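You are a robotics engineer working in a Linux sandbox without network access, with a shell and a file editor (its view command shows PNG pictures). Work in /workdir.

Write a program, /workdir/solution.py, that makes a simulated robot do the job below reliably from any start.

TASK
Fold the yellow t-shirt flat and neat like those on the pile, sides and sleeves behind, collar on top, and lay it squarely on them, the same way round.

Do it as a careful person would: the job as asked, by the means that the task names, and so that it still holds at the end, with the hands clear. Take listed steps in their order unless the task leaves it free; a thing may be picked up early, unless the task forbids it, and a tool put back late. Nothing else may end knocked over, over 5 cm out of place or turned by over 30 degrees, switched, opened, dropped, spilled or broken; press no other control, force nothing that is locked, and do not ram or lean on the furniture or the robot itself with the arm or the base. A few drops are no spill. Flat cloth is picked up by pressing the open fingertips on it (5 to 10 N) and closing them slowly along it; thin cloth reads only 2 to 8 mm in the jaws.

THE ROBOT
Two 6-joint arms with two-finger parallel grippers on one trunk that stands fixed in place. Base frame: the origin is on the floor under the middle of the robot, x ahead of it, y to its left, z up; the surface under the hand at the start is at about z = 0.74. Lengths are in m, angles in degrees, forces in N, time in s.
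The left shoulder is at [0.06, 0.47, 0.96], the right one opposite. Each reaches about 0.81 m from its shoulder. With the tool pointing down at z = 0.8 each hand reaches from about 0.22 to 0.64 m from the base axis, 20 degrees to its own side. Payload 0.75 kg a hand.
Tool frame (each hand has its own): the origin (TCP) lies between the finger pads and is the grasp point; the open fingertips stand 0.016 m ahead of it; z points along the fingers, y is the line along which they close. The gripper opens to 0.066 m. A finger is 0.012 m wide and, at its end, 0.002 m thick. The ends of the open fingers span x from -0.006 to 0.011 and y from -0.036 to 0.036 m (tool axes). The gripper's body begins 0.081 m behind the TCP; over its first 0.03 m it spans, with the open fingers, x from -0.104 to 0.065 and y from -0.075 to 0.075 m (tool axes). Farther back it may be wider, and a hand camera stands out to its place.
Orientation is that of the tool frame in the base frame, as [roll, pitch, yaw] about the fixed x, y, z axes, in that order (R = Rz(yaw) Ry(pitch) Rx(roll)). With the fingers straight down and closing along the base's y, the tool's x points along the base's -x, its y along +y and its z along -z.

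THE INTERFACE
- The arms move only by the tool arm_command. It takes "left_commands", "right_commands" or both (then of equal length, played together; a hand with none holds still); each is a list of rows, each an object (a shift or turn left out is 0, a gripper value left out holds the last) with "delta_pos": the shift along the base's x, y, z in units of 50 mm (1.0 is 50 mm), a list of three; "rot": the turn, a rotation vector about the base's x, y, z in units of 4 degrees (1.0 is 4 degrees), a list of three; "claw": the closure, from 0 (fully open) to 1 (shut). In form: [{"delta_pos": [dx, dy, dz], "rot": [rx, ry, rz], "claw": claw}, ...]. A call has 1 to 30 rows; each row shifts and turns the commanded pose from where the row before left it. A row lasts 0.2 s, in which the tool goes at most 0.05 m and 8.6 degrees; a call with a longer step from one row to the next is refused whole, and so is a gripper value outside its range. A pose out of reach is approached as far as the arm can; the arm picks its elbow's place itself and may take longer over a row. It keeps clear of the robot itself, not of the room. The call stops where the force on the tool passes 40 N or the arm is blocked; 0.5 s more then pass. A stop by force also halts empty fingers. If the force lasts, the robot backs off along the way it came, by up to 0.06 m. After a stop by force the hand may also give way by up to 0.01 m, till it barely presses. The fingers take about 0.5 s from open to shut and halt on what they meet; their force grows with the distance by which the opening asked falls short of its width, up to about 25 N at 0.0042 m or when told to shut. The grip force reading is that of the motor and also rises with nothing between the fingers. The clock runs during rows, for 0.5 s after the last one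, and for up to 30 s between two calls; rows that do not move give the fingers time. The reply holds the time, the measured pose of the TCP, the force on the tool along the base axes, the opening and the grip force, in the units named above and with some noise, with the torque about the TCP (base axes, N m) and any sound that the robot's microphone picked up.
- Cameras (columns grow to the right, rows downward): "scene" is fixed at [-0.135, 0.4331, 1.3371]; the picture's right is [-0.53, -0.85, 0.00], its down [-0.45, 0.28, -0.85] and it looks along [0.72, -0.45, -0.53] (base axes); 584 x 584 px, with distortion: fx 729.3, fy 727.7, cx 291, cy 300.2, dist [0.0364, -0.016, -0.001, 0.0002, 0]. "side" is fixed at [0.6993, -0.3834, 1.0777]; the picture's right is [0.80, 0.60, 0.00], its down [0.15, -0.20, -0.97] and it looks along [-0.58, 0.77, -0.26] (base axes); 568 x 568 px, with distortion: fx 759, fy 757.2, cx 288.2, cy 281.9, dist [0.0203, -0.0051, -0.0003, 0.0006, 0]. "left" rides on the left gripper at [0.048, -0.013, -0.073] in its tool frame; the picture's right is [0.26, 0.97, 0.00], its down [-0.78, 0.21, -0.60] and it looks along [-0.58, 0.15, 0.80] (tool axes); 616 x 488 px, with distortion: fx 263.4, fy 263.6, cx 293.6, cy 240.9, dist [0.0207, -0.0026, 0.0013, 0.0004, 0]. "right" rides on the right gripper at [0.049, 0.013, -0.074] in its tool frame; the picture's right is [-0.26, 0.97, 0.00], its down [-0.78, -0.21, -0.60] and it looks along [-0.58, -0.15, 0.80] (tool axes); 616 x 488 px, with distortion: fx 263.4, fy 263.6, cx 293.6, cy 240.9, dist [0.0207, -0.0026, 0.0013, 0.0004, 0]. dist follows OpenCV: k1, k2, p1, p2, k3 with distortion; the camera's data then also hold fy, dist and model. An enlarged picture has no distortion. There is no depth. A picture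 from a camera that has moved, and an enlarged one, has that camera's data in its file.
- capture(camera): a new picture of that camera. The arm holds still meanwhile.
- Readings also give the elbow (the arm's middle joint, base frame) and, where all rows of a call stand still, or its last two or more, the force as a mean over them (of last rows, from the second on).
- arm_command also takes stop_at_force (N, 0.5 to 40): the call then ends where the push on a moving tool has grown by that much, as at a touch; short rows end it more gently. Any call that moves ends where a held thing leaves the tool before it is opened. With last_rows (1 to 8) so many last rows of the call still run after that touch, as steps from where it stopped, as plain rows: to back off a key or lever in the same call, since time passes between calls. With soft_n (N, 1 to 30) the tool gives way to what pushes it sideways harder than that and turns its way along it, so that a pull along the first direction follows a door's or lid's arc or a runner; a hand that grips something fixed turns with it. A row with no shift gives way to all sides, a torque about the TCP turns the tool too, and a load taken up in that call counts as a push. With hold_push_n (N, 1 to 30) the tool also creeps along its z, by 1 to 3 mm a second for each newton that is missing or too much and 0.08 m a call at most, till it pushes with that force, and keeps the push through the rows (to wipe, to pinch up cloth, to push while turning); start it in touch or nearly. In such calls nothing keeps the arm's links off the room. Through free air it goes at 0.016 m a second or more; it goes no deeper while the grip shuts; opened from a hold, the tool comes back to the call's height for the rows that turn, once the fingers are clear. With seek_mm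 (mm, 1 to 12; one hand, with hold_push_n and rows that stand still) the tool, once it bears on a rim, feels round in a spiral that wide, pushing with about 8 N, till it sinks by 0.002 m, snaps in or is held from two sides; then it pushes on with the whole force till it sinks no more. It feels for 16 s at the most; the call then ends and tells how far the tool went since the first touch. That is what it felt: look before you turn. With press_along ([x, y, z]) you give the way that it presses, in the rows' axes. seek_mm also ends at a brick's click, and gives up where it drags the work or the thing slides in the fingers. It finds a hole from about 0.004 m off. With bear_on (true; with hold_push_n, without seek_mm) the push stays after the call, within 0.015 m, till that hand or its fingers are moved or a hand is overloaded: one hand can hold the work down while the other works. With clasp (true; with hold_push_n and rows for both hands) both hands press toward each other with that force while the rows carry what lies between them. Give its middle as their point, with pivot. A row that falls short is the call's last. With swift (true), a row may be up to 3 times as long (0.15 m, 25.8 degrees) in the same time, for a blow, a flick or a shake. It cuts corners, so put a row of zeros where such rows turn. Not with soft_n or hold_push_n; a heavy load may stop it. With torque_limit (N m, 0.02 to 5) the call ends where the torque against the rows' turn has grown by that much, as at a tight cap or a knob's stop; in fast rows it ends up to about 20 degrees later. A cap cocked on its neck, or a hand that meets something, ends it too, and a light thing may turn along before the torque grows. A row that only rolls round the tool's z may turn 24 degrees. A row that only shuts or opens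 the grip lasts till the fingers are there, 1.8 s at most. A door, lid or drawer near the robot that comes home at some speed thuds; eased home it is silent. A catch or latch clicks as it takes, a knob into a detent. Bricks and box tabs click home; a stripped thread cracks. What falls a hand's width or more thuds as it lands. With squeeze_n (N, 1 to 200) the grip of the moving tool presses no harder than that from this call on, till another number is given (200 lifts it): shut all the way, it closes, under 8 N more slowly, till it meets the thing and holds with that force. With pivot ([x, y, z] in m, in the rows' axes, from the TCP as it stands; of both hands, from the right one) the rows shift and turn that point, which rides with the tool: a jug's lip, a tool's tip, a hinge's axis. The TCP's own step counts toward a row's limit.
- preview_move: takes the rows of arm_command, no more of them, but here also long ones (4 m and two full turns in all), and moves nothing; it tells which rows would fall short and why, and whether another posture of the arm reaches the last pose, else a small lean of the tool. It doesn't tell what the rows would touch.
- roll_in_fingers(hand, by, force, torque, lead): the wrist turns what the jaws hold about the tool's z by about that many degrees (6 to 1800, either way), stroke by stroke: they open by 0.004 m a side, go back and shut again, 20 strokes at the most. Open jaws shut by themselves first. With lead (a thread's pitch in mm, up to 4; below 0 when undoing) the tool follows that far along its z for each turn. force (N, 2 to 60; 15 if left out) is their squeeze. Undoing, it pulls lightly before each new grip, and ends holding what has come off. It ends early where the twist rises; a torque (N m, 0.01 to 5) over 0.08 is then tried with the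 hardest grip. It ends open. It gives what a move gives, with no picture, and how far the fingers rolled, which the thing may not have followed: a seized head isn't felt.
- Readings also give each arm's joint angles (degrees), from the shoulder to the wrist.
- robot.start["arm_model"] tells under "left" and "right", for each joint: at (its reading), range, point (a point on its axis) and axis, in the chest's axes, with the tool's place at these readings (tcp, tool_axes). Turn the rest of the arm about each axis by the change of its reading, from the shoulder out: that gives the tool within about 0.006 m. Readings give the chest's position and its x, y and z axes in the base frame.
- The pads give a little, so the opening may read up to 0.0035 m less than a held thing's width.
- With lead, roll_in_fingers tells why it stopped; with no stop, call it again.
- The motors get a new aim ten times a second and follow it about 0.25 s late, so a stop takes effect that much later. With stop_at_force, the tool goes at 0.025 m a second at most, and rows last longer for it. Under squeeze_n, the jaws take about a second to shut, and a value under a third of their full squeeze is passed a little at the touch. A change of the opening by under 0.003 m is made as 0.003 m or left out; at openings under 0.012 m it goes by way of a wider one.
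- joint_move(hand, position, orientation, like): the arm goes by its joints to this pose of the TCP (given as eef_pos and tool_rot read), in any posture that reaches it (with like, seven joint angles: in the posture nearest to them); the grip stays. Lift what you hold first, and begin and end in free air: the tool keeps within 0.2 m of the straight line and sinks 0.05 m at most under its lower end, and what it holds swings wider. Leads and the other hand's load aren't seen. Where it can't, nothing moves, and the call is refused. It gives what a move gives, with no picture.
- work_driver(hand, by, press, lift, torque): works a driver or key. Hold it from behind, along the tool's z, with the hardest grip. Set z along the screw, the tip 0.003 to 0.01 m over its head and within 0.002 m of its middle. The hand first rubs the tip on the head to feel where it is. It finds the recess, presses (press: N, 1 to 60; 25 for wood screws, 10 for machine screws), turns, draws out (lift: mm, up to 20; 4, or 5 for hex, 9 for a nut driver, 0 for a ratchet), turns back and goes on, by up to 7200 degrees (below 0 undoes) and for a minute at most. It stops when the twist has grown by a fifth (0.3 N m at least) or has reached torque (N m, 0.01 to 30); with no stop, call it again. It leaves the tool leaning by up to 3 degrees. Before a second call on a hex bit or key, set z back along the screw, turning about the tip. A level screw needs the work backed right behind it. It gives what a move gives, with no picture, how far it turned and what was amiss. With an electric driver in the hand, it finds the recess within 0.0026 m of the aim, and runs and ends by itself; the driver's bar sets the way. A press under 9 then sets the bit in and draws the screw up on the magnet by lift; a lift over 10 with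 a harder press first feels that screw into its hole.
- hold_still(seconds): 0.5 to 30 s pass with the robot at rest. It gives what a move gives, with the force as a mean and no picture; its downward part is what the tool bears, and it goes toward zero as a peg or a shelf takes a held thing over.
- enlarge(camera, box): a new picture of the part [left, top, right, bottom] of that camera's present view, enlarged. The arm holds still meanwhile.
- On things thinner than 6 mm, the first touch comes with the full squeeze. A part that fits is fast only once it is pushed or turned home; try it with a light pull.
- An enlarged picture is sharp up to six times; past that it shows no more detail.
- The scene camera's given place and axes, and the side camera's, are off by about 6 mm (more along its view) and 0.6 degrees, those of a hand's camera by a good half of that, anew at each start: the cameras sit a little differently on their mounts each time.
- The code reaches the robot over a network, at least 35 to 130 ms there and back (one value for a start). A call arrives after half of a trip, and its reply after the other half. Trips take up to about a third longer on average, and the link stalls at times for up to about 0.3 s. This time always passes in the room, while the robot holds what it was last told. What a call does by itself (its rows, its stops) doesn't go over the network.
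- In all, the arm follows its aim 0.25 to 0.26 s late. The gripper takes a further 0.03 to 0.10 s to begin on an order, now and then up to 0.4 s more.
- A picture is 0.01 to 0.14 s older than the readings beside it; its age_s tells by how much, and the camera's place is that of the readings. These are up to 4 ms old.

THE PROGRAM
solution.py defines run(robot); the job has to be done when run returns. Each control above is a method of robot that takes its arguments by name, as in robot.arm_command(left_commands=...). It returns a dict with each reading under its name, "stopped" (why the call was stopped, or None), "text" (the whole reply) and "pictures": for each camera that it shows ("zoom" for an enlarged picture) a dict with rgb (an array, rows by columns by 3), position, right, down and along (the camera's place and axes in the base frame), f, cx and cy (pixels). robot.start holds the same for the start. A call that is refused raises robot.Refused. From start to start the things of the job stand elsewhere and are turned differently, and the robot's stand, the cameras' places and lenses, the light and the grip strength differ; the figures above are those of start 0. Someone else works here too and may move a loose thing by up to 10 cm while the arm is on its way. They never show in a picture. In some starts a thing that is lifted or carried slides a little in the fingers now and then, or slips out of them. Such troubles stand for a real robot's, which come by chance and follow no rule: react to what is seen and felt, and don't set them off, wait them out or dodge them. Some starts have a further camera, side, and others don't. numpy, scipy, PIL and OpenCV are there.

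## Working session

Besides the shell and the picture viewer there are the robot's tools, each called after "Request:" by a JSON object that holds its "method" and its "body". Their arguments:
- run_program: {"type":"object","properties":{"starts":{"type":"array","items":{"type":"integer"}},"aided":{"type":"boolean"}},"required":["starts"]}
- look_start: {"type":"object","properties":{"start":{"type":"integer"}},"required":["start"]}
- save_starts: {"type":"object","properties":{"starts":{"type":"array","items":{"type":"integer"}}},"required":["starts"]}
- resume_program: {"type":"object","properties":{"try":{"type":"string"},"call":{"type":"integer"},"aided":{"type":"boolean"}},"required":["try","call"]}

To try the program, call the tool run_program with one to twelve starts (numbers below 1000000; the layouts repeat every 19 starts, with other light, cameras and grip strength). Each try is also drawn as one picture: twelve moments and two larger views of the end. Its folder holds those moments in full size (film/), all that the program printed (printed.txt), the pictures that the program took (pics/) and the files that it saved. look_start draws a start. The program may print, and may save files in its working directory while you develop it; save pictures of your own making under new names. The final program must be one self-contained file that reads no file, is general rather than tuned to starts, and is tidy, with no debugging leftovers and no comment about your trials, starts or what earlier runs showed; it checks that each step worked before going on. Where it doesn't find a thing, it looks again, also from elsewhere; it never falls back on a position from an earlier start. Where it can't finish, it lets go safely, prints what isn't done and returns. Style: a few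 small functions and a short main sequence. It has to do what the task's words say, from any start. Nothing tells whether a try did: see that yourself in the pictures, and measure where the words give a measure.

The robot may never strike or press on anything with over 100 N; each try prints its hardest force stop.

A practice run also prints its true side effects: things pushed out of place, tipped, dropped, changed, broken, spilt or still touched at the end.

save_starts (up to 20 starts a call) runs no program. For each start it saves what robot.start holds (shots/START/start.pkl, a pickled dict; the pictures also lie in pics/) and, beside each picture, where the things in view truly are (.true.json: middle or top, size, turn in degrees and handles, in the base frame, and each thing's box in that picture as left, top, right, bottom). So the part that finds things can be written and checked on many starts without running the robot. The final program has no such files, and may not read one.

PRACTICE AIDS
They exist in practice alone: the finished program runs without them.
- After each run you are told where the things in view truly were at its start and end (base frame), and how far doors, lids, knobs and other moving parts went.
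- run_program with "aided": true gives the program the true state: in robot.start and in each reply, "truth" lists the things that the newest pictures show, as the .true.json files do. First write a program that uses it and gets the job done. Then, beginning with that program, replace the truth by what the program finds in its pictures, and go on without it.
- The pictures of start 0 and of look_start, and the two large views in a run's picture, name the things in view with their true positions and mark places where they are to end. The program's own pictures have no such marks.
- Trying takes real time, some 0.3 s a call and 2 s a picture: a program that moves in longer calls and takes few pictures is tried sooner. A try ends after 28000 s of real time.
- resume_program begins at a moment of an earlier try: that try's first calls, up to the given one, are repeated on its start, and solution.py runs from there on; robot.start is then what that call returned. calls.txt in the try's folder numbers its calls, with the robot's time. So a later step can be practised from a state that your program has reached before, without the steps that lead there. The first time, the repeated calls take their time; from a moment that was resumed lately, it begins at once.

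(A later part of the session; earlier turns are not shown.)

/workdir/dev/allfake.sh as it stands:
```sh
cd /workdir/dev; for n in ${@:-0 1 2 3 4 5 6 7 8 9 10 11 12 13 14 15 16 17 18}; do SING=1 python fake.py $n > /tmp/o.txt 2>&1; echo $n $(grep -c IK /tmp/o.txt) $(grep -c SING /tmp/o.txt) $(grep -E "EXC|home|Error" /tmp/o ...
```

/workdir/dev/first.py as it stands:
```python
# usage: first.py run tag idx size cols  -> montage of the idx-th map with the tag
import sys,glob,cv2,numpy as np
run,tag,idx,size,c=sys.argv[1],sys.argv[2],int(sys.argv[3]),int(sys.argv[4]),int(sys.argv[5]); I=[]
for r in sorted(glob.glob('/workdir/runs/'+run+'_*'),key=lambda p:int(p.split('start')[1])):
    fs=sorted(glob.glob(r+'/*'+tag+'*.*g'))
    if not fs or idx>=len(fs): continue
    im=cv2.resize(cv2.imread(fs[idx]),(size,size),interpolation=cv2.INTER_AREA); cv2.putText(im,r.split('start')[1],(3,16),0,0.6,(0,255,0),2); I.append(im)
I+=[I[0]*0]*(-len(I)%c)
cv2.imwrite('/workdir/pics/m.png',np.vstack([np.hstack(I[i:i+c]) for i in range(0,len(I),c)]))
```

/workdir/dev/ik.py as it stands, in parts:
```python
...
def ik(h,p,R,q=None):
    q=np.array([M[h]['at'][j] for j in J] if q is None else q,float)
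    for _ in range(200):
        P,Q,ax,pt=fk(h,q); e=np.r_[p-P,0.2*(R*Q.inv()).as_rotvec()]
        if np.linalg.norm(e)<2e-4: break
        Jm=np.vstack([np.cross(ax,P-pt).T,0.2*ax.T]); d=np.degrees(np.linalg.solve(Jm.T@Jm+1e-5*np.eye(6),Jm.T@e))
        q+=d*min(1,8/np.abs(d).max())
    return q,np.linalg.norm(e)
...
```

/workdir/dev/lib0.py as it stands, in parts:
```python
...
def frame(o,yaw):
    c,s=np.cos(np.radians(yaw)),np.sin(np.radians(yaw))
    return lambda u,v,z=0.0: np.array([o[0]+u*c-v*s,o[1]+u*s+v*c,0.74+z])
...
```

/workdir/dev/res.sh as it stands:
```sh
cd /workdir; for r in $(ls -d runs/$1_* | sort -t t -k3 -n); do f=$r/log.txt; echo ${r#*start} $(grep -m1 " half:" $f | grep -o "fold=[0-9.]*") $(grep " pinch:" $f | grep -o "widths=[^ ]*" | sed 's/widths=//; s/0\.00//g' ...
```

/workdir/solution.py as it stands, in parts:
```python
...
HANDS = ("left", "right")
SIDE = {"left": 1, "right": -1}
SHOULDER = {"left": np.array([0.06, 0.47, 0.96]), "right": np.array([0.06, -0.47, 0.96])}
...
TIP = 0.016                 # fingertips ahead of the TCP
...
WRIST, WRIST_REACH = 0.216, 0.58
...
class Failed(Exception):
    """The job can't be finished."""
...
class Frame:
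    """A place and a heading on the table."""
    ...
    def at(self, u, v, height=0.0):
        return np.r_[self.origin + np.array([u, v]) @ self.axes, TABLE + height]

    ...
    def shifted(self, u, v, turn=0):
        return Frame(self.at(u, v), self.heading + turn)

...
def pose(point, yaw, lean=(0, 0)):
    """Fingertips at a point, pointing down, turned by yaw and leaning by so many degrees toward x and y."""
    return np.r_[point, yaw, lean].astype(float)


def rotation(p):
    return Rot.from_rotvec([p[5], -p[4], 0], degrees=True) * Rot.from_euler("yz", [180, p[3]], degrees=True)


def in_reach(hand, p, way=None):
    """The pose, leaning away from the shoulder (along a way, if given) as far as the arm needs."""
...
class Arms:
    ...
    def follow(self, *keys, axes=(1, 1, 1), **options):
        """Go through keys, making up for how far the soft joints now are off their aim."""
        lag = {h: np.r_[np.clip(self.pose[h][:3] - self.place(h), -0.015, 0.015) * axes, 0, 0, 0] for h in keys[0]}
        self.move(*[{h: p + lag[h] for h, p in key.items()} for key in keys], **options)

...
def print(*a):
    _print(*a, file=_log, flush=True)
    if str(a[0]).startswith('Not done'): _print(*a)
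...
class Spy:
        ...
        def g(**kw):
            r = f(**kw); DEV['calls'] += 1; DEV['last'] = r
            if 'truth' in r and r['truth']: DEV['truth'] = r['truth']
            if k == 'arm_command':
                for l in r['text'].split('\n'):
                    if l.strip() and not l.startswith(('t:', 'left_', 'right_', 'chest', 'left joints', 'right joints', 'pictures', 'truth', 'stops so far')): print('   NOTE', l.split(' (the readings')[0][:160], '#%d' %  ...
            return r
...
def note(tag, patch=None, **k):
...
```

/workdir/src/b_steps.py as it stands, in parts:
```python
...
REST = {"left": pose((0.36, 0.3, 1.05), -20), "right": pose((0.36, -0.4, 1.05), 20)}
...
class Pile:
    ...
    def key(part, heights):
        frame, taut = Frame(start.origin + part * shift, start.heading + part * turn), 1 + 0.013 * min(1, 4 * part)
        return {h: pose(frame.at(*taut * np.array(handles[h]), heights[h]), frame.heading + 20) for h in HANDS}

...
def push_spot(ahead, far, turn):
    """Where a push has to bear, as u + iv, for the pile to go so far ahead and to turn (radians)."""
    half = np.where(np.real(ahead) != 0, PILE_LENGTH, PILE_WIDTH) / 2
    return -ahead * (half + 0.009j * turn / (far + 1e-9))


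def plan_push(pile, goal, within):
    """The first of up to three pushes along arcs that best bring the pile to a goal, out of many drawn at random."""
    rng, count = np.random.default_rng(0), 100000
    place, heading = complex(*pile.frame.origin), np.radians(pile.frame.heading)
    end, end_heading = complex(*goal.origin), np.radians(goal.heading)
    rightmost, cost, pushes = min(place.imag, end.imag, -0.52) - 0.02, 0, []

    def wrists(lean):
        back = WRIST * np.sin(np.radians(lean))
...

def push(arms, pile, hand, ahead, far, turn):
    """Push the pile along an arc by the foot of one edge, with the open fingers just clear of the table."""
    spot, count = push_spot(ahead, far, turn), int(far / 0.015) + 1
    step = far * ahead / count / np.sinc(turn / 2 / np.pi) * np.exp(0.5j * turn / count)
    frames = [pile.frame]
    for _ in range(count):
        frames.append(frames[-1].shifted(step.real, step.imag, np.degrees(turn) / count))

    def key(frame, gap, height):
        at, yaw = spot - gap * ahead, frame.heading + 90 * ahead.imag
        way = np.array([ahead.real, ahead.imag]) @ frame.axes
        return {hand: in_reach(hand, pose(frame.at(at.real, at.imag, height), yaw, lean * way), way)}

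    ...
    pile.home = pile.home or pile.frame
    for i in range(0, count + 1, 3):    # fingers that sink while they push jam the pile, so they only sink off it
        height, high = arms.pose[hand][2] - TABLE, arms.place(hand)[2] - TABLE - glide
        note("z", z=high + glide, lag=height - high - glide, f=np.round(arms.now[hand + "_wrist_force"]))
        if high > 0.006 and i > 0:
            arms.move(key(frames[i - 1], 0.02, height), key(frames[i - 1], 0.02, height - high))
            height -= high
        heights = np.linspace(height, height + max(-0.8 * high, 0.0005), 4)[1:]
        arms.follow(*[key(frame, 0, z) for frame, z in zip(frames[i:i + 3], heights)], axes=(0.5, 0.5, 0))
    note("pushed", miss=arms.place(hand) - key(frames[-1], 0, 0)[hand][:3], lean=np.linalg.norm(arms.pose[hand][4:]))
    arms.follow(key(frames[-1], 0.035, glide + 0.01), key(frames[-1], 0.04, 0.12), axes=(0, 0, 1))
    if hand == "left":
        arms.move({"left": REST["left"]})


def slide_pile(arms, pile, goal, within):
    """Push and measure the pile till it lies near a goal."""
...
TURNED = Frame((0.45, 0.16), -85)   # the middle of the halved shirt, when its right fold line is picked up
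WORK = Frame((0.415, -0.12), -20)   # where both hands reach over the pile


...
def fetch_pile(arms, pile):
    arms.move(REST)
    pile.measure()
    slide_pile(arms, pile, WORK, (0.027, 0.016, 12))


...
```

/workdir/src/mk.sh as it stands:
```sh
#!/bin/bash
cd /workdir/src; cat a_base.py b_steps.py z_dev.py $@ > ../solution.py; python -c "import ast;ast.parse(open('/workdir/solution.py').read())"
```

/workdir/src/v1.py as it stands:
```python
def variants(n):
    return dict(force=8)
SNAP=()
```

```bash
cd /workdir/dev; cat ik.py | head -40; cat > layreach.py <<'E'
import runpy,os,numpy as np,ik,pickle
os.chdir('/tmp/fk'); g=runpy.run_path('/workdir/solution.py'); g=g['run'].__globals__; globals().update({k:g[k] for k in 'Frame pose in_reach rotation SIDE TIP'.split()})
def test(x,y,th,end=0.212):
    top=Frame((x,y),th).shifted(0.009,0.002,-1.5).shifted(-(end+0.45)/2,0); out=[]
    for h,u in (('left',end+0.02),('right',0.39)):
        q=np.array([-50*SIDE[h],40,120,0,40,-30*SIDE[h]],float); Q=[];L=[]
        for v,z,tip,sk in ((-0.06,0.35,0,0.015),(-0.055,0.33,0,0.015),(0.035,0.245,0,0.015),(0.11,0.178,0,0.015),(0.06,0.135,10,0),(-0.045,0.055,15,0),(-0.075,0.02,15,0),(-0.09,0.12,15,0)):
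            p=in_reach(h,pose(top.at(u,v+sk*(h=='left'),0.042+z),top.heading,np.array([4+10*SIDE[h],tip])@top.axes)); R=rotation(p)
            q,e=ik.ik(h,p[:3]-R.apply([0,0,TIP]),R,q); Q.append(np.r_[q,e]); L.append(np.linalg.norm(p[4:]))
        Q=np.array(Q); out.append('%3.0f %2.0f%s'%(Q[:,4].max(),max(L),'!' if Q[:,6].max()>0.002 else ' '))
    return ' '.join(out)
for th in (-35,-20,-5,10):
    print('heading',th)
    for y in (-0.09,-0.12,-0.15): print(' y',y,' | '.join(test(x,y,th) for x in (0.35,0.38,0.41,0.44,0.47,0.5)))
E
python layreach.py
```

```text
import pickle, numpy as np
from lib0 import *
M=pickle.load(open('/workdir/shots/0/start.pkl','rb'))['arm_model']
J=[0,1,3,4,5,6]
def fk(h,q):
    m=M[h]; R=Rot.identity(); t=np.zeros(3); ax=[];pt=[]
    for j,qq in zip(J,q):
        a=R.apply(m['axis'][j]); p=R.apply(m['point'][j])+t; ax.append(a); pt.append(p)
        r=Rot.from_rotvec(a/np.linalg.norm(a)*np.radians(qq-m['at'][j])); R=r*R; t=r.apply(t-p)+p
    return R.apply(m['tcp'])+t+[0,0,0.96], R*Rot.from_matrix(np.array(m['tool_axes']).T), np.array(ax), np.array(pt)+[0,0,0.96]
def ik(h,p,R,q=None):
    q=np.array([M[h]['at'][j] for j in J] if q is None else q,float)
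    for _ in range(200):
        P,Q,ax,pt=fk(h,q); e=np.r_[p-P,0.2*(R*Q.inv()).as_rotvec()]
        if np.linalg.norm(e)<2e-4: break
        Jm=np.vstack([np.cross(ax,P-pt).T,0.2*ax.T]); d=np.degrees(np.linalg.solve(Jm.T@Jm+1e-5*np.eye(6),Jm.T@e))
        q+=d*min(1,8/np.abs(d).max())
    return q,np.linalg.norm(e)
if __name__=='__main__':
    q=None
    for p,t in [((0.38,-0.1,0.76),20),((0.38,-0.12,0.82),35),((0.37,-0.2,0.83),45),((0.37,-0.3,0.83),45),((0.36,-0.42,0.81),45),((0.23,-0.65,0.81),45),((0.5,-0.61,0.81),45)]:
        q,e=ik('right',np.array(p),ori(0,t,90),q); print(p,t,q.round(0),round(e,4))
heading -35
 y -0.09  83 34  116 16  |  85 36  110 21  |  88 38  105 27  |  84 41   98 32  |  79 44   92 38  |  78 47   86 45 
 y -0.12  89 39  113 16  |  85 42  114 16  |  82 44  109 21  |  78 47  103 27  |  78 50   97 33  |  73 53   90 40 
 y -0.15  81 46  112 16  |  79 47  115 16  |  79 51  113 17  |  77 53  106 23  |  71 56  100 29  |  65 60   94 35 
heading -20
 y -0.09  88 39  111 19  |  90 41  105 24  |  88 44   98 28  |  83 46   92 34  |  82 50   86 40  |  78 53   79 45 
 y -0.12  88 45  114 16  |  86 47  109 18  |  84 50  103 23  |  81 52   97 29  |  80 55   91 35  |  78 60   83 40 
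 y -0.15  84 52  117 16  |  82 54  115 16  |  79 57  108 18  |  82 59  100 24  |  77 62   93 29  |  73 66   87 35 
heading -5
 y -0.09  93 45  105 20  |  91 47   98 23  |  89 49   93 29  |  85 53   87 34  |  82 56   80 40  |  80 59   84 45 
 y -0.12  89 51  109 16  |  87 54  103 18  |  82 56   98 23  |  80 59   91 29  |  83 63   85 33  |  82 66   84 39 
 y -0.15  81 58  114 16  |  82 60  109 16  |  84 64  101 18  |  86 67   95 24  |  81 70   88 28  |  76 76   82 34 
heading 10
 y -0.09  91 51   98 18  |  89 54   93 22  |  86 56   87 27  |  83 60   87 32  |  85 63   84 37  |  87 66   77 42 
 y -0.12  85 58  104 16  |  85 60   97 17  |  87 63   92 22  |  88 66   86 27  |  87 71   88 33  |  82 76   81 38 
 y -0.15  90 66  110 16  |  92 68  102 16  |  87 71   97 19  |  83 75   90 24  |  80 75!  89 29  |  76 76!  83 34 
```

```bash
cd /workdir; python dev/pushfit.py 031; python dev/pushfit.py 030
```

```text
red meas - truth (u,v,turn), size [-3.4000e-03  1.8000e-03  3.6483e+00  2.1720e-01  1.8130e-01] [3.2000e-03 3.2000e-03 1.6376e+01 5.5000e-03 7.6000e-03] 29
-1 1 17 aside = 0.00 asked + -0.010 far + 0.004 turn res 0.0018 far err 0.0026 0.0065 turn err 2.7 1.1
-1 -1 12 aside = 0.00 asked + 0.025 far + -0.001 turn res 0.0029 far err -0.0005 0.0056 turn err -1.3 1.4
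1 -1 9 aside = 0.00 asked + 0.120 far + -0.010 turn res 0.0045 far err -0.0122 0.004 turn err -1.2 0.8
red meas - truth (u,v,turn), size [-0.0037  0.0015  0.4581  0.218   0.1803] [0.0036 0.0031 0.8381 0.0019 0.0018] 31
-1 1 27 aside = 0.04 asked + -0.001 far + 0.016 turn res 0.0194 far err -0.0167 0.064 turn err 0.0 7.5
-1 -1 17 aside = 0.15 asked + 0.023 far + -0.010 turn res 0.0036 far err -0.001 0.017 turn err -2.9 4.9
1 -1 11 aside = 0.45 asked + -0.034 far + 0.031 turn res 0.0036 far err -0.0093 0.0055 turn err -2.9 1.0
```

```bash
cd /workdir/src; python - <<'E'
s=open('b_steps.py').read()
a=s.index('def plan_push('); b=s.index('def push(')
s=s[:a]+'''def rate_pushes(pile, goal, within, aheads, fars, turns):
    """The cost of each of many runs of pushes, and whether the right hand reaches its first one."""
    place, heading = complex(*pile.frame.origin), np.radians(pile.frame.heading)
    rightmost, cost, by_right = min(place.imag, goal.origin[1], -0.52) - 0.02, 0, []

    def wrists(lean):
        back = WRIST * np.sin(np.radians(lean))
        return np.array([at + (spot - (back + gap) * ahead) * np.exp(1j * angle)
                         for at, angle, gap in ((*start, 0.04), (place, heading, 0))])

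    for ahead, far, turn in zip(aheads, fars, turns):
        spot, start = push_spot(ahead, far, turn), (place, heading)
        place, heading = place + far * ahead * np.exp(1j * (heading + turn / 2)), heading + turn
        left, right = (abs(wrists(lean) - complex(*SHOULDER[h][:2])).max(0) < WRIST_REACH - 0.015 * bool(by_right)
                       for h, lean in zip(HANDS, (36, -10 if pile.colour == "red" else 10)))
        free = ((wrists(25).real.min(0) > 0.18 + 0.07 * abs(ahead.imag)) & (place.real > 0.31)
                & (rightmost < place.imag) & (place.imag < -0.08) & (abs(heading) < 0.8))
        cost = cost + (far > 0) * (3 + 3 * far + abs(turn) + 1.5 * abs(ahead.real) + 1e6 * ~(free & (left | right)))
        by_right.append(right)
    misses = [place.real - goal.origin[0], place.imag - goal.origin[1], np.degrees(heading) - goal.heading]
    return cost + sum(3 * (miss / most) ** 2 + 10 * (miss / most) ** 4 for miss, most in zip(misses, within)), by_right[0]


def plan_push(pile, goal, within):
    """The first of up to three pushes along arcs that bring the pile to a goal, bred from random ones."""
    rng, shape = np.random.default_rng(0), (3, 40000)
    aheads, bends = rng.choice([1j, -1j, 1, -1], shape, p=[0.4, 0.4, 0.1, 0.1]), rng.uniform(-1, 1, shape)
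    fars = rng.uniform(0.02, 0.35, shape) * (rng.random(shape) < [[1], [0.8], [0.4]])
    best = np.arange(shape[1])
    for spread in (0, 0.25, 0.15, 0.08, 0.04):
        aheads, fars = aheads[:, best], np.minimum(fars[:, best] * np.exp(spread * rng.normal(size=shape)), 0.35)
        bends = np.clip(bends[:, best] + spread * rng.normal(size=shape), -1, 1)
        turns = bends * fars * np.where(aheads.real == 0, 4.5, 2.5)
        cost, by_right = rate_pushes(pile, goal, within, aheads, fars, turns)
        best = np.tile(np.argsort(cost)[:1000], 40)
    i = best[0]
    note("plan", cost=cost[i], arcs=[[a.real, a.imag, f, np.degrees(t)] for a, f, t in zip(aheads[:, i], fars[:, i], turns[:, i]) if f])
    if cost[i] > 1e6:
        raise Failed("no hand reaches the pile to slide it")
    return "right" if by_right[i] else "left", aheads[0, i], fars[0, i], turns[0, i]


'''+s[b:]
s=s.replace('''        arms.follow(*[key(frame, 0, z) for frame, z in zip(frames[i:i + 3], heights)], axes=(0.5, 0.5, 0))
''','''        pile.frame = frames[min(i + 2, count)]
        arms.follow(*[key(frame, 0, z) for frame, z in zip(frames[i:i + 3], heights)], axes=(0.5, 0.5, 0))
''')
s=s.replace('''WORK = Frame((0.415, -0.12), -20)   # where both hands reach over the pile
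''','')
s=s.replace('''    arms.move(REST)
    pile.measure()
    slide_pile(arms, pile, WORK, (0.027, 0.016, 12))
''','''    """Slide the pile to where both hands reach over it."""
    arms.move(REST)
    pile.measure()
    slide_pile(arms, pile, Frame((np.clip(pile.frame.origin[0] - 0.04, 0.39, 0.42), -0.12), -18), (0.03, 0.018, 13))
''')
open('b_steps.py','w').write(s)
E
./mk.sh v1.py; cd ../dev; cat > simplan.py <<'E'
import runpy,os,sys,numpy as np,time
os.chdir('/tmp/fk'); g=runpy.run_path('/workdir/solution.py'); g=g['run'].__globals__; Frame=g['Frame']; g['note']=lambda *a,**k:0
H=[(.517,-.366,-2),(.488,-.464,-5),(.335,-.563,6),(.419,-.474,-18),(.516,-.344,27),(.525,-.506,9),(.459,-.489,-18),(.358,-.32,5),(.384,-.378,32),(.435,-.484,6),(.33,-.399,4),(.43,-.306,18),(.433,-.473,24),(.425,-.459,-9),(.423,-.443,-24),(.5,-.512,-7),(.445,-.492,11),(.502,-.394,14),(.563,-.354,-24)]
rng=np.random.default_rng(1)
class A: 
    def move(s,*a,**k): pass
class P:
    colour='red'; home=None
    def measure(s): s.frame=s.true.shifted(*rng.normal(0,[0.003,0.003,0.8]))
def push(arms,p,hand,ahead,far,turn):
    p.home=p.home or p.frame; log.append('%s(%d,%d)%.2f/%.0f'%(hand[0].upper(),ahead.real,ahead.imag,far,np.degrees(turn)))
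    if hand=='left': side=0.12*far+rng.normal(0,0.004); far+=rng.normal(-0.01,0.004); turn+=np.radians(rng.normal(-1.2,1))
    else: side=rng.normal(0,0.003); far+=rng.normal(0,0.005); turn+=np.radians(rng.normal(2.7 if ahead==1j else -1.3,1.3))
    d=(far+1j*side)*ahead*np.exp(0.5j*turn); p.true=p.true.shifted(d.real,d.imag,np.degrees(turn))
g['push']=push; g['withdraw']=lambda a:0; N=[]; t0=time.time()
for n in ([int(a) for a in sys.argv[2:]] or range(19)):
  for rep in range(int(sys.argv[1])):
    p=P(); p.true=Frame(H[n][:2],H[n][2]); log=[]
    try:
        g['fetch_pile'](A(),p); log.append('[%.3f %.3f %.0f]'%(*p.true.origin,p.true.heading)); p.colour='folded'; g['return_pile'](A(),p)
    except g['Failed'] as e: log.append('FAILED '+str(e))
    N.append(len(log)-1)
    if rep==0 or len(log)>7 or 'FAILED' in log[-1]: print(n,*log,'miss %.3f %.0f'%(np.linalg.norm(p.true.origin-H[n][:2]),p.true.heading-H[n][2]))
print(np.bincount(N),np.mean(N),(time.time()-t0)/sum(N))
E
python simplan.py 4
```

```text
0 R(0,-1)0.12/31 R(0,1)0.22/-1 R(0,1)0.18/-47 [0.404 -0.117 -14] L(0,-1)0.14/28 R(0,-1)0.14/-2 R(1,0)0.07/-11 miss 0.013 -1
1 R(0,1)0.15/40 R(0,-1)0.01/-3 R(0,1)0.21/-48 [0.421 -0.120 -13] L(0,-1)0.13/33 R(0,-1)0.23/-21 miss 0.021 -1
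2 R(0,1)0.35/-21 R(0,1)0.10/-6 [0.376 -0.119 -14] L(0,-1)0.09/2 R(0,-1)0.35/18 miss 0.014 -3
3 R(0,1)0.18/45 R(0,1)0.17/-43 [0.377 -0.118 -11] L(0,-1)0.14/37 R(0,-1)0.23/-44 miss 0.004 -4
4 R(0,1)0.05/13 R(0,1)0.23/-58 L(0,-1)0.04/-4 [0.418 -0.111 -18] L(0,-1)0.10/26 R(0,1)0.08/20 R(0,-1)0.25/4 miss 0.015 0
5 R(0,1)0.20/26 R(0,1)0.22/-56 [0.405 -0.110 -16] L(0,-1)0.14/36 R(0,-1)0.22/9 R(0,-1)0.06/-16 miss 0.010 3
6 R(0,1)0.19/48 R(0,-1)0.02/-4 R(0,1)0.19/-47 [0.405 -0.124 -12] L(0,-1)0.13/33 R(0,-1)0.25/-32 miss 0.014 5
7 R(0,1)0.20/-24 [0.379 -0.123 -17] L(0,-1)0.06/7 R(0,-1)0.14/19 miss 0.007 -1
8 R(0,1)0.19/-50 R(0,1)0.07/-3 [0.376 -0.119 -16] L(0,-1)0.07/4 R(0,-1)0.20/39 miss 0.019 -8
9 R(0,1)0.25/9 R(0,-1)0.04/-9 R(0,1)0.15/-27 [0.389 -0.117 -10] L(0,-1)0.09/23 R(0,-1)0.29/-12 miss 0.006 -6
10 R(0,1)0.28/-26 R(0,-1)0.11/16 R(0,-1)0.05/-14 R(0,1)0.17/-4 [0.382 -0.115 -16] L(0,-1)0.09/2 R(0,-1)0.19/15 miss 0.017 -6
11 R(0,1)0.03/8 R(0,1)0.16/-42 [0.390 -0.115 -10] L(0,-1)0.13/34 R(0,-1)0.06/-6 miss 0.013 -2
12 R(0,1)0.35/-38 [0.391 -0.126 -10] L(0,-1)0.07/7 R(0,-1)0.29/23 miss 0.007 -6
13 R(0,1)0.17/35 R(0,1)0.17/-45 [0.370 -0.110 -14] L(0,-1)0.15/39 R(0,-1)0.20/-31 miss 0.004 -0
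14 R(-1,0)0.12/8 R(0,1)0.03/4 R(0,1)0.26/-7 [0.366 -0.117 -13] L(0,-1)0.10/22 R(0,-1)0.33/-10 R(0,1)0.09/-22 miss 0.010 3
15 R(0,1)0.20/43 R(0,-1)0.01/-3 R(0,1)0.22/-57 [0.411 -0.120 -17] L(0,-1)0.12/30 R(0,-1)0.17/15 R(0,-1)0.12/-29 miss 0.003 1
16 R(0,1)0.27/-5 R(0,1)0.11/-23 [0.402 -0.121 -13] L(0,-1)0.07/17 R(0,-1)0.32/12 miss 0.008 1
17 R(-1,0)0.11/-1 R(0,1)0.30/-32 [0.408 -0.118 -16] R(0,1)0.04/8 L(0,-1)0.12/31 R(0,-1)0.20/-10 miss 0.012 -2
18 R(0,-1)0.15/33 R(0,1)0.20/28 R(0,1)0.21/-53 [0.419 -0.116 -13] L(0,-1)0.11/16 R(0,-1)0.08/-19 R(0,1)0.02/-1 R(1,0)0.16/-10 miss 0.007 -5
18 R(0,-1)0.14/2 R(-1,0)0.20/3 R(0,1)0.03/4 R(0,1)0.27/-8 [0.408 -0.121 -19] L(0,-1)0.13/33 R(0,-1)0.19/24 R(0,-1)0.11/-28 R(0,1)0.17/-27 miss 0.017 3
18 R(0,-1)0.16/32 R(0,1)0.21/29 R(0,-1)0.02/-5 R(0,1)0.22/-55 [0.403 -0.116 -14] L(0,-1)0.12/32 R(0,-1)0.08/-21 R(1,0)0.14/-16 miss 0.003 3
[ 0  0  0 11 27 23 12  2  1] 4.605263157894737 0.24997575896126883
```

```bash
cd /workdir/src; python - <<'E'
s=open('b_steps.py').read()
s=s.replace("turns = bends * fars * np.where(aheads.real == 0, 4.5, 2.5)","turns = bends * fars * np.where(aheads.real == 0, 1, 0.5) * [[5], [4.2], [4.2]]")
s=s.replace("np.minimum(fars[:, best] * np.exp(spread * rng.normal(size=shape)), 0.35)","np.clip(fars[:, best] * np.exp(spread * rng.normal(size=shape)), 0.02 * (fars[:, best] > 0), 0.35)")
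s=s.replace("sum(3 * (miss / most) ** 2 + 10 * (miss / most) ** 4","sum(2 * (miss / most) ** 2 + 6 * (miss / most) ** 4")
s=s.replace("(3 + 3 * far + abs(turn) + 1.5 * abs(ahead.real)","(3 + 3 * far + abs(turn) + abs(ahead.real)")
open('b_steps.py','w').write(s)
E
./mk.sh v1.py; cd ../dev; python simplan.py 4
```

```text
0 R(0,-1)0.10/-9 R(-1,0)0.16/-2 R(0,1)0.32/-1 [0.415 -0.118 -13] L(0,-1)0.10/19 R(0,-1)0.17/3 R(1,0)0.08/-8 miss 0.014 -2
1 R(-1,0)0.13/-0 R(0,1)0.34/-12 [0.415 -0.110 -15] L(0,-1)0.14/39 R(0,-1)0.23/-22 miss 0.018 2
2 R(0,1)0.10/-6 R(0,1)0.34/-23 [0.373 -0.118 -19] L(0,-1)0.10/9 R(0,-1)0.35/15 miss 0.006 -5
3 R(-1,0)0.11/7 R(0,1)0.33/1 [0.382 -0.119 -9] L(0,-1)0.13/35 R(0,-1)0.23/-45 miss 0.002 -2
4 R(-1,0)0.06/5 R(0,1)0.26/-47 [0.415 -0.117 -11] L(0,-1)0.12/36 R(0,-1)0.13/9 miss 0.020 3
5 R(0,1)0.19/26 R(0,1)0.22/-53 [0.424 -0.127 -15] L(0,-1)0.12/35 R(0,-1)0.28/-7 miss 0.010 4
6 R(-1,0)0.15/2 R(0,1)0.35/-5 [0.417 -0.119 -20] L(0,-1)0.11/30 R(0,-1)0.13/10 R(0,-1)0.13/-33 miss 0.011 3
7 R(0,1)0.20/-26 [0.383 -0.128 -19] L(0,-1)0.06/9 R(0,-1)0.14/15 miss 0.011 -3
8 R(0,1)0.17/-49 R(0,1)0.10/-6 [0.380 -0.122 -16] L(0,-1)0.07/0 R(0,-1)0.20/51 miss 0.005 -3
9 R(0,1)0.26/4 R(0,1)0.11/-30 [0.392 -0.125 -15] L(0,-1)0.09/25 R(0,-1)0.29/-2 miss 0.007 -2
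10 R(0,1)0.29/-26 [0.360 -0.113 -16] L(0,-1)0.06/8 R(0,-1)0.24/7 miss 0.007 -7
11 R(0,1)0.03/8 R(0,1)0.17/-47 [0.397 -0.119 -12] L(0,-1)0.10/29 R(0,-1)0.09/-0 miss 0.004 -4
12 R(0,1)0.35/-34 [0.377 -0.116 -6] L(0,-1)0.06/8 R(0,-1)0.31/22 miss 0.012 -6
13 R(0,1)0.17/34 R(0,1)0.17/-50 [0.367 -0.121 -16] L(0,-1)0.15/42 R(0,-1)0.21/-27 miss 0.007 4
14 R(-1,0)0.11/10 R(0,1)0.30/-0 [0.383 -0.124 -11] L(0,-1)0.13/38 R(0,-1)0.19/-50 miss 0.005 -0
15 R(0,1)0.19/41 R(0,1)0.22/-53 [0.415 -0.116 -15] L(0,-1)0.11/33 R(0,-1)0.21/-0 R(0,-1)0.09/-17 miss 0.016 -0
16 R(0,1)0.26/0 R(0,1)0.11/-29 [0.390 -0.118 -13] L(0,-1)0.08/24 R(0,-1)0.30/-5 miss 0.012 -9
17 R(0,1)0.08/22 R(0,1)0.21/-58 [0.414 -0.118 -15] R(0,1)0.04/9 L(0,-1)0.09/23 L(0,-1)0.04/-2 R(0,-1)0.22/-2 miss 0.004 -3
18 R(0,-1)0.17/24 R(0,1)0.19/41 R(0,1)0.23/-58 [0.419 -0.123 -17] L(0,-1)0.12/33 R(0,-1)0.09/-25 R(1,0)0.15/-2 miss 0.012 6
18 R(0,-1)0.17/25 R(0,1)0.18/42 R(0,1)0.24/-68 [0.403 -0.120 -19] L(0,-1)0.10/29 R(0,-1)0.16/-15 R(0,1)0.08/-7 R(1,0)0.15/-9 miss 0.003 1
18 R(0,-1)0.13/35 R(0,1)0.15/31 R(0,1)0.23/-65 [0.421 -0.113 -19] L(0,-1)0.11/22 R(0,-1)0.17/-2 R(0,1)0.07/-5 R(1,0)0.15/-21 miss 0.011 -0
[ 0  0  0 11 50  8  5  2] 4.171052631578948 0.23290322631691532
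```

```bash
cd /workdir; bash dev/allfake.sh 1 10 12; tail -3 /tmp/fk/log.txt | cut -c1-200; grep -c again /tmp/fk/log.txt
```

```text
1 0 0 home miss [-0.007 0. ] 3 R(0,1)0.14/38 R(0,1)0.20/-49 | L(0,-1)0.12/35 R(0,-1)0.13/3 R(0,-1)0.09/-24
10 0 0 home miss [-0.002 0.001] -1 R(0,1)0.28/-27 | L(0,-1)0.06/7 R(0,-1)0.21/19
12 0 0 home miss [-0.001 0.001] -1 R(0,1)0.35/-37 | L(0,-1)0.07/8 R(0,-1)0.27/27
#154 t166 result: shirt=(0.428 -0.472 23.2) length=0.2281 width=0.1949
   PILE []
wall 10
0
```

Request:
{"method": "run_program", "body": {"starts": [39,41,44,47,50,52,54,48,46,42,56,57], "aided": true}}

```text
start 39: the program ran to its end; ended at 223 s after 193 calls; force stops 0; side effects: none; picture: runs/032_start39/film.png
truly, at the start (base frame, m): yellow t-shirt middle [0.471, 0.036, 0.742], its own corners (two of the hem, then the upper outer ends) [[0.315, 0.274, 0.742], [0.195, -0.036, 0.742], [0.487, -0.241, 0.743], [0.669, 0.23, 0.743]], the middle of its top edge [0.66, -0.038, 0.742], 100% lying open; folded red t-shirt middle [0.488, -0.464, 0.771], turned -95.0 degrees; folded teal t-shirt middle [0.486, -0.466, 0.75], turned -98.0 degrees
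truly, at the end (base frame, m): yellow t-shirt middle [0.478, -0.472, 0.793], its own corners (two of the hem, then the upper outer ends) [[0.574, -0.438, 0.783], [0.567, -0.485, 0.783], [0.504, -0.439, 0.792], [0.501, -0.491, 0.783]], the middle of its top edge [0.591, -0.449, 0.783], 29% lying open; folded red t-shirt middle [0.483, -0.469, 0.771], turned -83.0 degrees; folded teal t-shirt middle [0.484, -0.461, 0.75], turned -87.0 degrees

start 41: the program ran to its end; ended at 237 s after 193 calls; force stops 0; side effects: none; picture: runs/032_start41/film.png
truly, at the start (base frame, m): yellow t-shirt middle [0.473, 0.047, 0.742], its own corners (two of the hem, then the upper outer ends) [[0.234, 0.202, 0.742], [0.25, -0.13, 0.742], [0.6, -0.199, 0.743], [0.575, 0.305, 0.743]], the middle of its top edge [0.676, 0.057, 0.742], 100% lying open
truly, at the end (base frame, m): yellow t-shirt middle [0.41, -0.476, 0.793], its own corners (two of the hem, then the upper outer ends) [[0.507, -0.491, 0.783], [0.479, -0.524, 0.784], [0.439, -0.438, 0.791], [0.459, -0.515, 0.782]], the middle of its top edge [0.516, -0.517, 0.784], 28% lying open; folded red t-shirt middle [0.415, -0.474, 0.771], turned -107.0 degrees; folded teal t-shirt middle [0.415, -0.476, 0.75], turned -106.0 degrees

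start 44: the program ran to its end; ended at 267 s after 230 calls; force stops 1, the hardest at 40 N; side effects: none; picture: runs/032_start44/film.png
truly, at the start (base frame, m): yellow t-shirt middle [0.447, -0.054, 0.742], its own corners (two of the hem, then the upper outer ends) [[0.211, 0.105, 0.742], [0.221, -0.228, 0.742], [0.57, -0.303, 0.743], [0.554, 0.202, 0.743]], the middle of its top edge [0.65, -0.048, 0.742], 100% lying open; folded red t-shirt middle [0.458, -0.489, 0.771], turned -108.0 degrees; folded teal t-shirt middle [0.457, -0.484, 0.75], turned -111.0 degrees
truly, at the end (base frame, m): yellow t-shirt middle [0.447, -0.487, 0.793], its own corners (two of the hem, then the upper outer ends) [[0.53, -0.476, 0.785], [0.52, -0.547, 0.783], [0.487, -0.46, 0.794], [0.478, -0.527, 0.783]], the middle of its top edge [0.553, -0.531, 0.783], 30% lying open; folded red t-shirt middle [0.454, -0.489, 0.771], turned -107.0 degrees; folded teal t-shirt middle [0.461, -0.489, 0.75], turned -108.0 degrees

start 47: the program ran to its end; ended at 216 s after 192 calls; force stops 0; side effects: none; picture: runs/032_start47/film.png
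truly, at the start (base frame, m): yellow t-shirt middle [0.438, -0.007, 0.742], its own corners (two of the hem, then the upper outer ends) [[0.207, 0.16, 0.742], [0.206, -0.173, 0.742], [0.552, -0.26, 0.743], [0.553, 0.245, 0.743]], the middle of its top edge [0.641, -0.008, 0.742], 100% lying open
truly, at the end (base frame, m): yellow t-shirt middle [0.429, -0.486, 0.794], its own corners (two of the hem, then the upper outer ends) [[0.521, -0.454, 0.783], [0.519, -0.504, 0.783], [0.446, -0.441, 0.793], [0.464, -0.503, 0.782]], the middle of its top edge [0.544, -0.479, 0.783], 29% lying open; folded red t-shirt middle [0.442, -0.479, 0.771], turned -81.0 degrees; folded teal t-shirt middle [0.445, -0.472, 0.75], turned -81.0 degrees

start 50: the program ran to its end; ended at 203 s after 177 calls; force stops 0; side effects: none; picture: runs/032_start50/film.png
truly, at the start (base frame, m): yellow t-shirt middle [0.414, -0.043, 0.742], its own corners (two of the hem, then the upper outer ends) [[0.186, 0.128, 0.742], [0.179, -0.205, 0.742], [0.524, -0.298, 0.743], [0.534, 0.207, 0.743]], the middle of its top edge [0.617, -0.047, 0.742], 100% lying open; folded red t-shirt middle [0.433, -0.473, 0.771], turned -66.0 degrees; folded teal t-shirt middle [0.43, -0.472, 0.75], turned -68.0 degrees
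truly, at the end (base frame, m): yellow t-shirt middle [0.434, -0.473, 0.795], its own corners (two of the hem, then the upper outer ends) [[0.53, -0.44, 0.783], [0.519, -0.468, 0.783], [0.437, -0.433, 0.796], [0.483, -0.463, 0.782]], the middle of its top edge [0.536, -0.422, 0.788], 27% lying open; folded red t-shirt middle [0.434, -0.464, 0.771], turned -68.0 degrees; folded teal t-shirt middle [0.433, -0.466, 0.75], turned -67.0 degrees

start 52: the program ran to its end; ended at 270 s after 227 calls; force stops 0; side effects: none; picture: runs/032_start52/film.png
truly, at the start (base frame, m): yellow t-shirt middle [0.443, 0.045, 0.742], its own corners (two of the hem, then the upper outer ends) [[0.223, 0.226, 0.742], [0.202, -0.106, 0.742], [0.542, -0.214, 0.743], [0.574, 0.29, 0.743]], the middle of its top edge [0.646, 0.033, 0.742], 100% lying open; folded red t-shirt middle [0.423, -0.443, 0.771], turned -114.0 degrees; folded teal t-shirt middle [0.421, -0.434, 0.75], turned -117.0 degrees
truly, at the end (base frame, m): yellow t-shirt middle [0.403, -0.431, 0.794], its own corners (two of the hem, then the upper outer ends) [[0.486, -0.454, 0.783], [0.471, -0.482, 0.783], [0.453, -0.411, 0.791], [0.435, -0.456, 0.782]], the middle of its top edge [0.51, -0.476, 0.783], 29% lying open; folded red t-shirt middle [0.408, -0.433, 0.771], turned -109.0 degrees; folded teal t-shirt middle [0.416, -0.437, 0.75], turned -108.0 degrees

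start 54: the program ran to its end; ended at 226 s after 193 calls; force stops 0; side effects: none; picture: runs/032_start54/film.png
truly, at the start (base frame, m): yellow t-shirt middle [0.464, -0.076, 0.742], its own corners (two of the hem, then the upper outer ends) [[0.248, 0.11, 0.742], [0.219, -0.222, 0.742], [0.557, -0.337, 0.743], [0.6, 0.166, 0.743]], the middle of its top edge [0.666, -0.093, 0.742], 100% lying open; folded red t-shirt middle [0.445, -0.492, 0.771], turned -79.0 degrees; folded teal t-shirt middle [0.445, -0.482, 0.75], turned -81.0 degrees
truly, at the end (base frame, m): yellow t-shirt middle [0.444, -0.496, 0.793], its own corners (two of the hem, then the upper outer ends) [[0.558, -0.449, 0.771], [0.54, -0.504, 0.785], [0.473, -0.444, 0.793], [0.485, -0.535, 0.786]], the middle of its top edge [0.549, -0.497, 0.795], 27% lying open; folded red t-shirt middle [0.441, -0.504, 0.771], turned -83.0 degrees; folded teal t-shirt middle [0.443, -0.495, 0.75], turned -83.0 degrees
Not done: flatten, as the yellow t-shirt doesn't lie squarely on the pile.

start 48: the program ran to its end; ended at 196 s after 171 calls; force stops 0; side effects: none; picture: runs/032_start48/film.png
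truly, at the start (base frame, m): yellow t-shirt middle [0.424, 0.115, 0.742], its own corners (two of the hem, then the upper outer ends) [[0.181, 0.265, 0.742], [0.205, -0.067, 0.742], [0.557, -0.128, 0.743], [0.521, 0.375, 0.743]], the middle of its top edge [0.626, 0.13, 0.742], 100% lying open; folded red t-shirt middle [0.33, -0.399, 0.771], turned -86.0 degrees; folded teal t-shirt middle [0.331, -0.394, 0.75], turned -89.0 degrees
truly, at the end (base frame, m): yellow t-shirt middle [0.316, -0.422, 0.796], its own corners (two of the hem, then the upper outer ends) [[0.399, -0.452, 0.784], [0.404, -0.454, 0.79], [0.327, -0.377, 0.798], [0.369, -0.426, 0.782]], the middle of its top edge [0.426, -0.415, 0.783], 25% lying open; folded red t-shirt middle [0.323, -0.411, 0.771], turned -89.0 degrees; folded teal t-shirt middle [0.325, -0.409, 0.75], turned -89.0 degrees

start 46: the program ran to its end; ended at 215 s after 189 calls; force stops 0; side effects: none; picture: runs/032_start46/film.png
truly, at the start (base frame, m): yellow t-shirt middle [0.465, 0.096, 0.742], its own corners (two of the hem, then the upper outer ends) [[0.242, 0.273, 0.742], [0.226, -0.059, 0.742], [0.567, -0.162, 0.743], [0.592, 0.342, 0.743]], the middle of its top edge [0.668, 0.086, 0.742], 100% lying open; folded red t-shirt middle [0.384, -0.378, 0.771], turned -58.0 degrees; folded teal t-shirt middle [0.379, -0.379, 0.75], turned -61.0 degrees
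truly, at the end (base frame, m): yellow t-shirt middle [0.388, -0.365, 0.793], its own corners (two of the hem, then the upper outer ends) [[0.465, -0.304, 0.783], [0.485, -0.36, 0.791], [0.408, -0.315, 0.791], [0.421, -0.372, 0.782]], the middle of its top edge [0.489, -0.314, 0.785], 29% lying open; folded red t-shirt middle [0.392, -0.369, 0.771], turned -61.0 degrees; folded teal t-shirt middle [0.389, -0.372, 0.75], turned -63.0 degrees

start 42: the program ran to its end; ended at 299 s after 249 calls; force stops 2, the hardest at 40 N; side effects: none; picture: runs/032_start42/film.png
truly, at the start (base frame, m): yellow t-shirt middle [0.452, 0.077, 0.742], its own corners (two of the hem, then the upper outer ends) [[0.234, 0.26, 0.742], [0.209, -0.072, 0.742], [0.548, -0.184, 0.743], [0.585, 0.32, 0.743]], the middle of its top edge [0.654, 0.061, 0.742], 100% lying open; folded red t-shirt middle [0.516, -0.344, 0.771], turned -63.0 degrees; folded teal t-shirt middle [0.512, -0.345, 0.75], turned -66.0 degrees
truly, at the end (base frame, m): yellow t-shirt middle [0.5, -0.36, 0.795], its own corners (two of the hem, then the upper outer ends) [[0.577, -0.319, 0.783], [0.585, -0.356, 0.783], [0.513, -0.313, 0.792], [0.545, -0.356, 0.782]], the middle of its top edge [0.607, -0.312, 0.783], 29% lying open; folded red t-shirt middle [0.508, -0.344, 0.771], turned -66.0 degrees; folded teal t-shirt middle [0.506, -0.344, 0.75], turned -67.0 degrees

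start 56: the program ran to its end; ended at 285 s after 249 calls; force stops 0; side effects: none; picture: runs/032_start56/film.png
truly, at the start (base frame, m): yellow t-shirt middle [0.468, 0.099, 0.742], its own corners (two of the hem, then the upper outer ends) [[0.227, 0.251, 0.742], [0.248, -0.081, 0.742], [0.598, -0.145, 0.743], [0.566, 0.358, 0.743]], the middle of its top edge [0.671, 0.112, 0.742], 100% lying open; folded red t-shirt middle [0.563, -0.354, 0.771], turned -114.0 degrees; folded teal t-shirt middle [0.561, -0.345, 0.75], turned -117.0 degrees
truly, at the end (base frame, m): yellow t-shirt middle [0.554, -0.339, 0.793], its own corners (two of the hem, then the upper outer ends) [[0.647, -0.364, 0.783], [0.622, -0.383, 0.785], [0.591, -0.31, 0.791], [0.587, -0.364, 0.782]], the middle of its top edge [0.663, -0.385, 0.782], 29% lying open; folded red t-shirt middle [0.559, -0.34, 0.771], turned -113.0 degrees; folded teal t-shirt middle [0.557, -0.342, 0.75], turned -113.0 degrees

start 57: the program ran to its end; ended at 245 s after 210 calls; force stops 0; side effects: none; picture: runs/032_start57/film.png
truly, at the start (base frame, m): yellow t-shirt middle [0.449, 0.121, 0.742], its own corners (two of the hem, then the upper outer ends) [[0.229, 0.302, 0.742], [0.207, -0.03, 0.742], [0.547, -0.139, 0.743], [0.58, 0.365, 0.743]], the middle of its top edge [0.652, 0.107, 0.742], 100% lying open; folded red t-shirt middle [0.517, -0.366, 0.771], turned -92.0 degrees; folded teal t-shirt middle [0.515, -0.365, 0.75], turned -95.0 degrees
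truly, at the end (base frame, m): yellow t-shirt middle [0.51, -0.354, 0.793], its own corners (two of the hem, then the upper outer ends) [[0.618, -0.338, 0.783], [0.611, -0.393, 0.783], [0.532, -0.309, 0.791], [0.546, -0.383, 0.782]], the middle of its top edge [0.619, -0.362, 0.789], 28% lying open; folded red t-shirt middle [0.511, -0.356, 0.771], turned -89.0 degrees; folded teal t-shirt middle [0.515, -0.355, 0.75], turned -90.0 degrees
```

```bash
cd /workdir; python dev/pushes.py 032 | cut -c1-170; bash dev/res.sh 032 | sed 's/at=[^ ]* turn=[^ ]* corners=[^ ]* \(at=\)/\1/' | cut -c1-250; grep -m1 FULL runs/032_start54/log.txt; python dev/first.py 032 result 1 330 4
```

```text
== 39 (1)
   R(0,1) 0.15/+37 T5: 3 8 10 9 9 l14 | err [(-11, -7, 7), (-10, -13, 4)]
   R(0,1) 0.21/-60 T5: 0 4 7 8 11 13 7 l14 | err [(4, 2, 1), (1, -3, 2)]
39 fold=0.225 [36,66] [66,63] length=0.2298 width=0.1908 at=[0.0019,-0.0006] turn=1.5051 corners=[[-0.0032,0.0049],[0.0018,-0.0024],[0.0057,-0.0012],[0.0006,0.0037]] 817 811 811
41 fold=0.2095 [49,23] [47,44] [65,78] length=0.2279 width=0.1883 at=[0.0051,-0.0011] turn=-1.54 corners=[[-0.0015,-0.0018],[-0.0066,0.0022],[0.0037,0.0044],[0.0088,-0.004]] 817 814 815
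42 fold=0.2066 [31,66] [7,62] length=0.2379 width=0.1914 at=[-0.0039,-0.0057] turn=0.6303 corners=[[0.0067,0.0093],[0.0089,-0.0048],[0.0012,0.0067],[-0.001,-0.0022]] 827 822 824
44 fold=0.2077 [3,3] [61,65] length=0.2293 width=0.2005 at=[0.003,0.0032] turn=-3.3334 corners=[[0.0044,-0.0046],[-0.0072,0.0153],[-0.0011,0.0089],[0.0105,0.0017]] 823 812 816
46 fold=0.2111 [31,59] [62,59] length=0.2245 width=0.2002 at=[0.0108,0.0069] turn=-2.4148 corners=[[-0.0078,-0.0061],[-0.0163,0.0173],[0.0054,0.0035],[0.0138,0.0077]] 822 812 819
47 fold=0.2129 [56,48] [64,53] length=0.2313 width=0.1918 at=[0.0019,-0.0007] turn=-1.3991 corners=[[0.0022,0.0019],[-0.0026,0.0062],[0.0012,0.0076],[0.006,0.0005]] 835 824 824
48 fold=0.2123 [34,29] [51,62] length=0.2401 width=0.1682 at=[0.0044,-0.0122] turn=0.7031 corners=[[-0.001,0.0038],[0.0011,-0.0237],[0.01,0.0008],[0.0079,-0.0207]] 822 821 821
50 fold=0.2044 [58,53] [55,65] length=0.243 width=0.1768 at=[0.0067,-0.0086] turn=1.2579 corners=[[-0.0022,0.0052],[0.0017,-0.0173],[0.0151,-0.0001],[0.0113,-0.012]] 817 817 817
52 fold=0.208 [65,31] [7,61] length=0.2319 width=0.1979 at=[0.0058,0.0045] turn=-6.4259 corners=[[0.0054,-0.0133],[-0.0168,0.0217],[-0.0052,0.0126],[0.017,-0.0042]] 835 828 828
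54 fold=0.2187 [56,3] [7,75] length=0.2201 width=0.1899 at=[0.0119,0.0091] turn=-7.7987 corners=[[-0.0035,-0.0238],[-0.0295,0.0245],[-0.0056,0.0063],[0.0203,-0.0056]] 82 811 814
56 fold=0.2081 [36,7] [6,76] length=0.2368 width=0.1894 at=[0.0046,-0.0025] turn=3.0333 corners=[[-0.0056,0.0098],[0.0045,-0.0079],[0.0138,-0.0028],[0.0036,0.0047]] 815 814 814
57 fold=0.2148 [3,3] [53,65] length=0.2255 width=0.1899 at=[0.0113,0.0009] turn=-3.3519 corners=[[-0.0062,-0.0072],[-0.0174,0.0079],[0.0052,0.0062],[0.0163,-0.0054]] 813 811 811
   FULL [{'name': 'yellow t-shirt', 'centre': [0.41, -0.114, 0.795], 'corners': [[0.46, -0.237, 0.79], [0.546, -0.08, 0.772], [0.349, -0.011, 0.806], [0.285, -0.148, 0.797]], 'top_z': 0.82, 'own_corners': [[0.53, -0.119, 0.769], [0.493, -0.163, 0.784], [0.457, -0.08, 0.793], [0.43, -0.167, 0.786]], 'lies_open': 0.27, 'neck': [0.505, -0.16, 0.795]}]Traceback (most recent call last):
  File "/workdir/dev/pushes.py", line 17, in <module>
    elif re.search(r' (pile|result): ',l): meas=np.array(re.search(r'shirt=\((.*)\)',l)[1].split(),float)
                                                         ~~~~~~~~~~~~~~~~~~~~~~~~~~~~~~^^^
TypeError: 'NoneType' object is not subscriptable
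```

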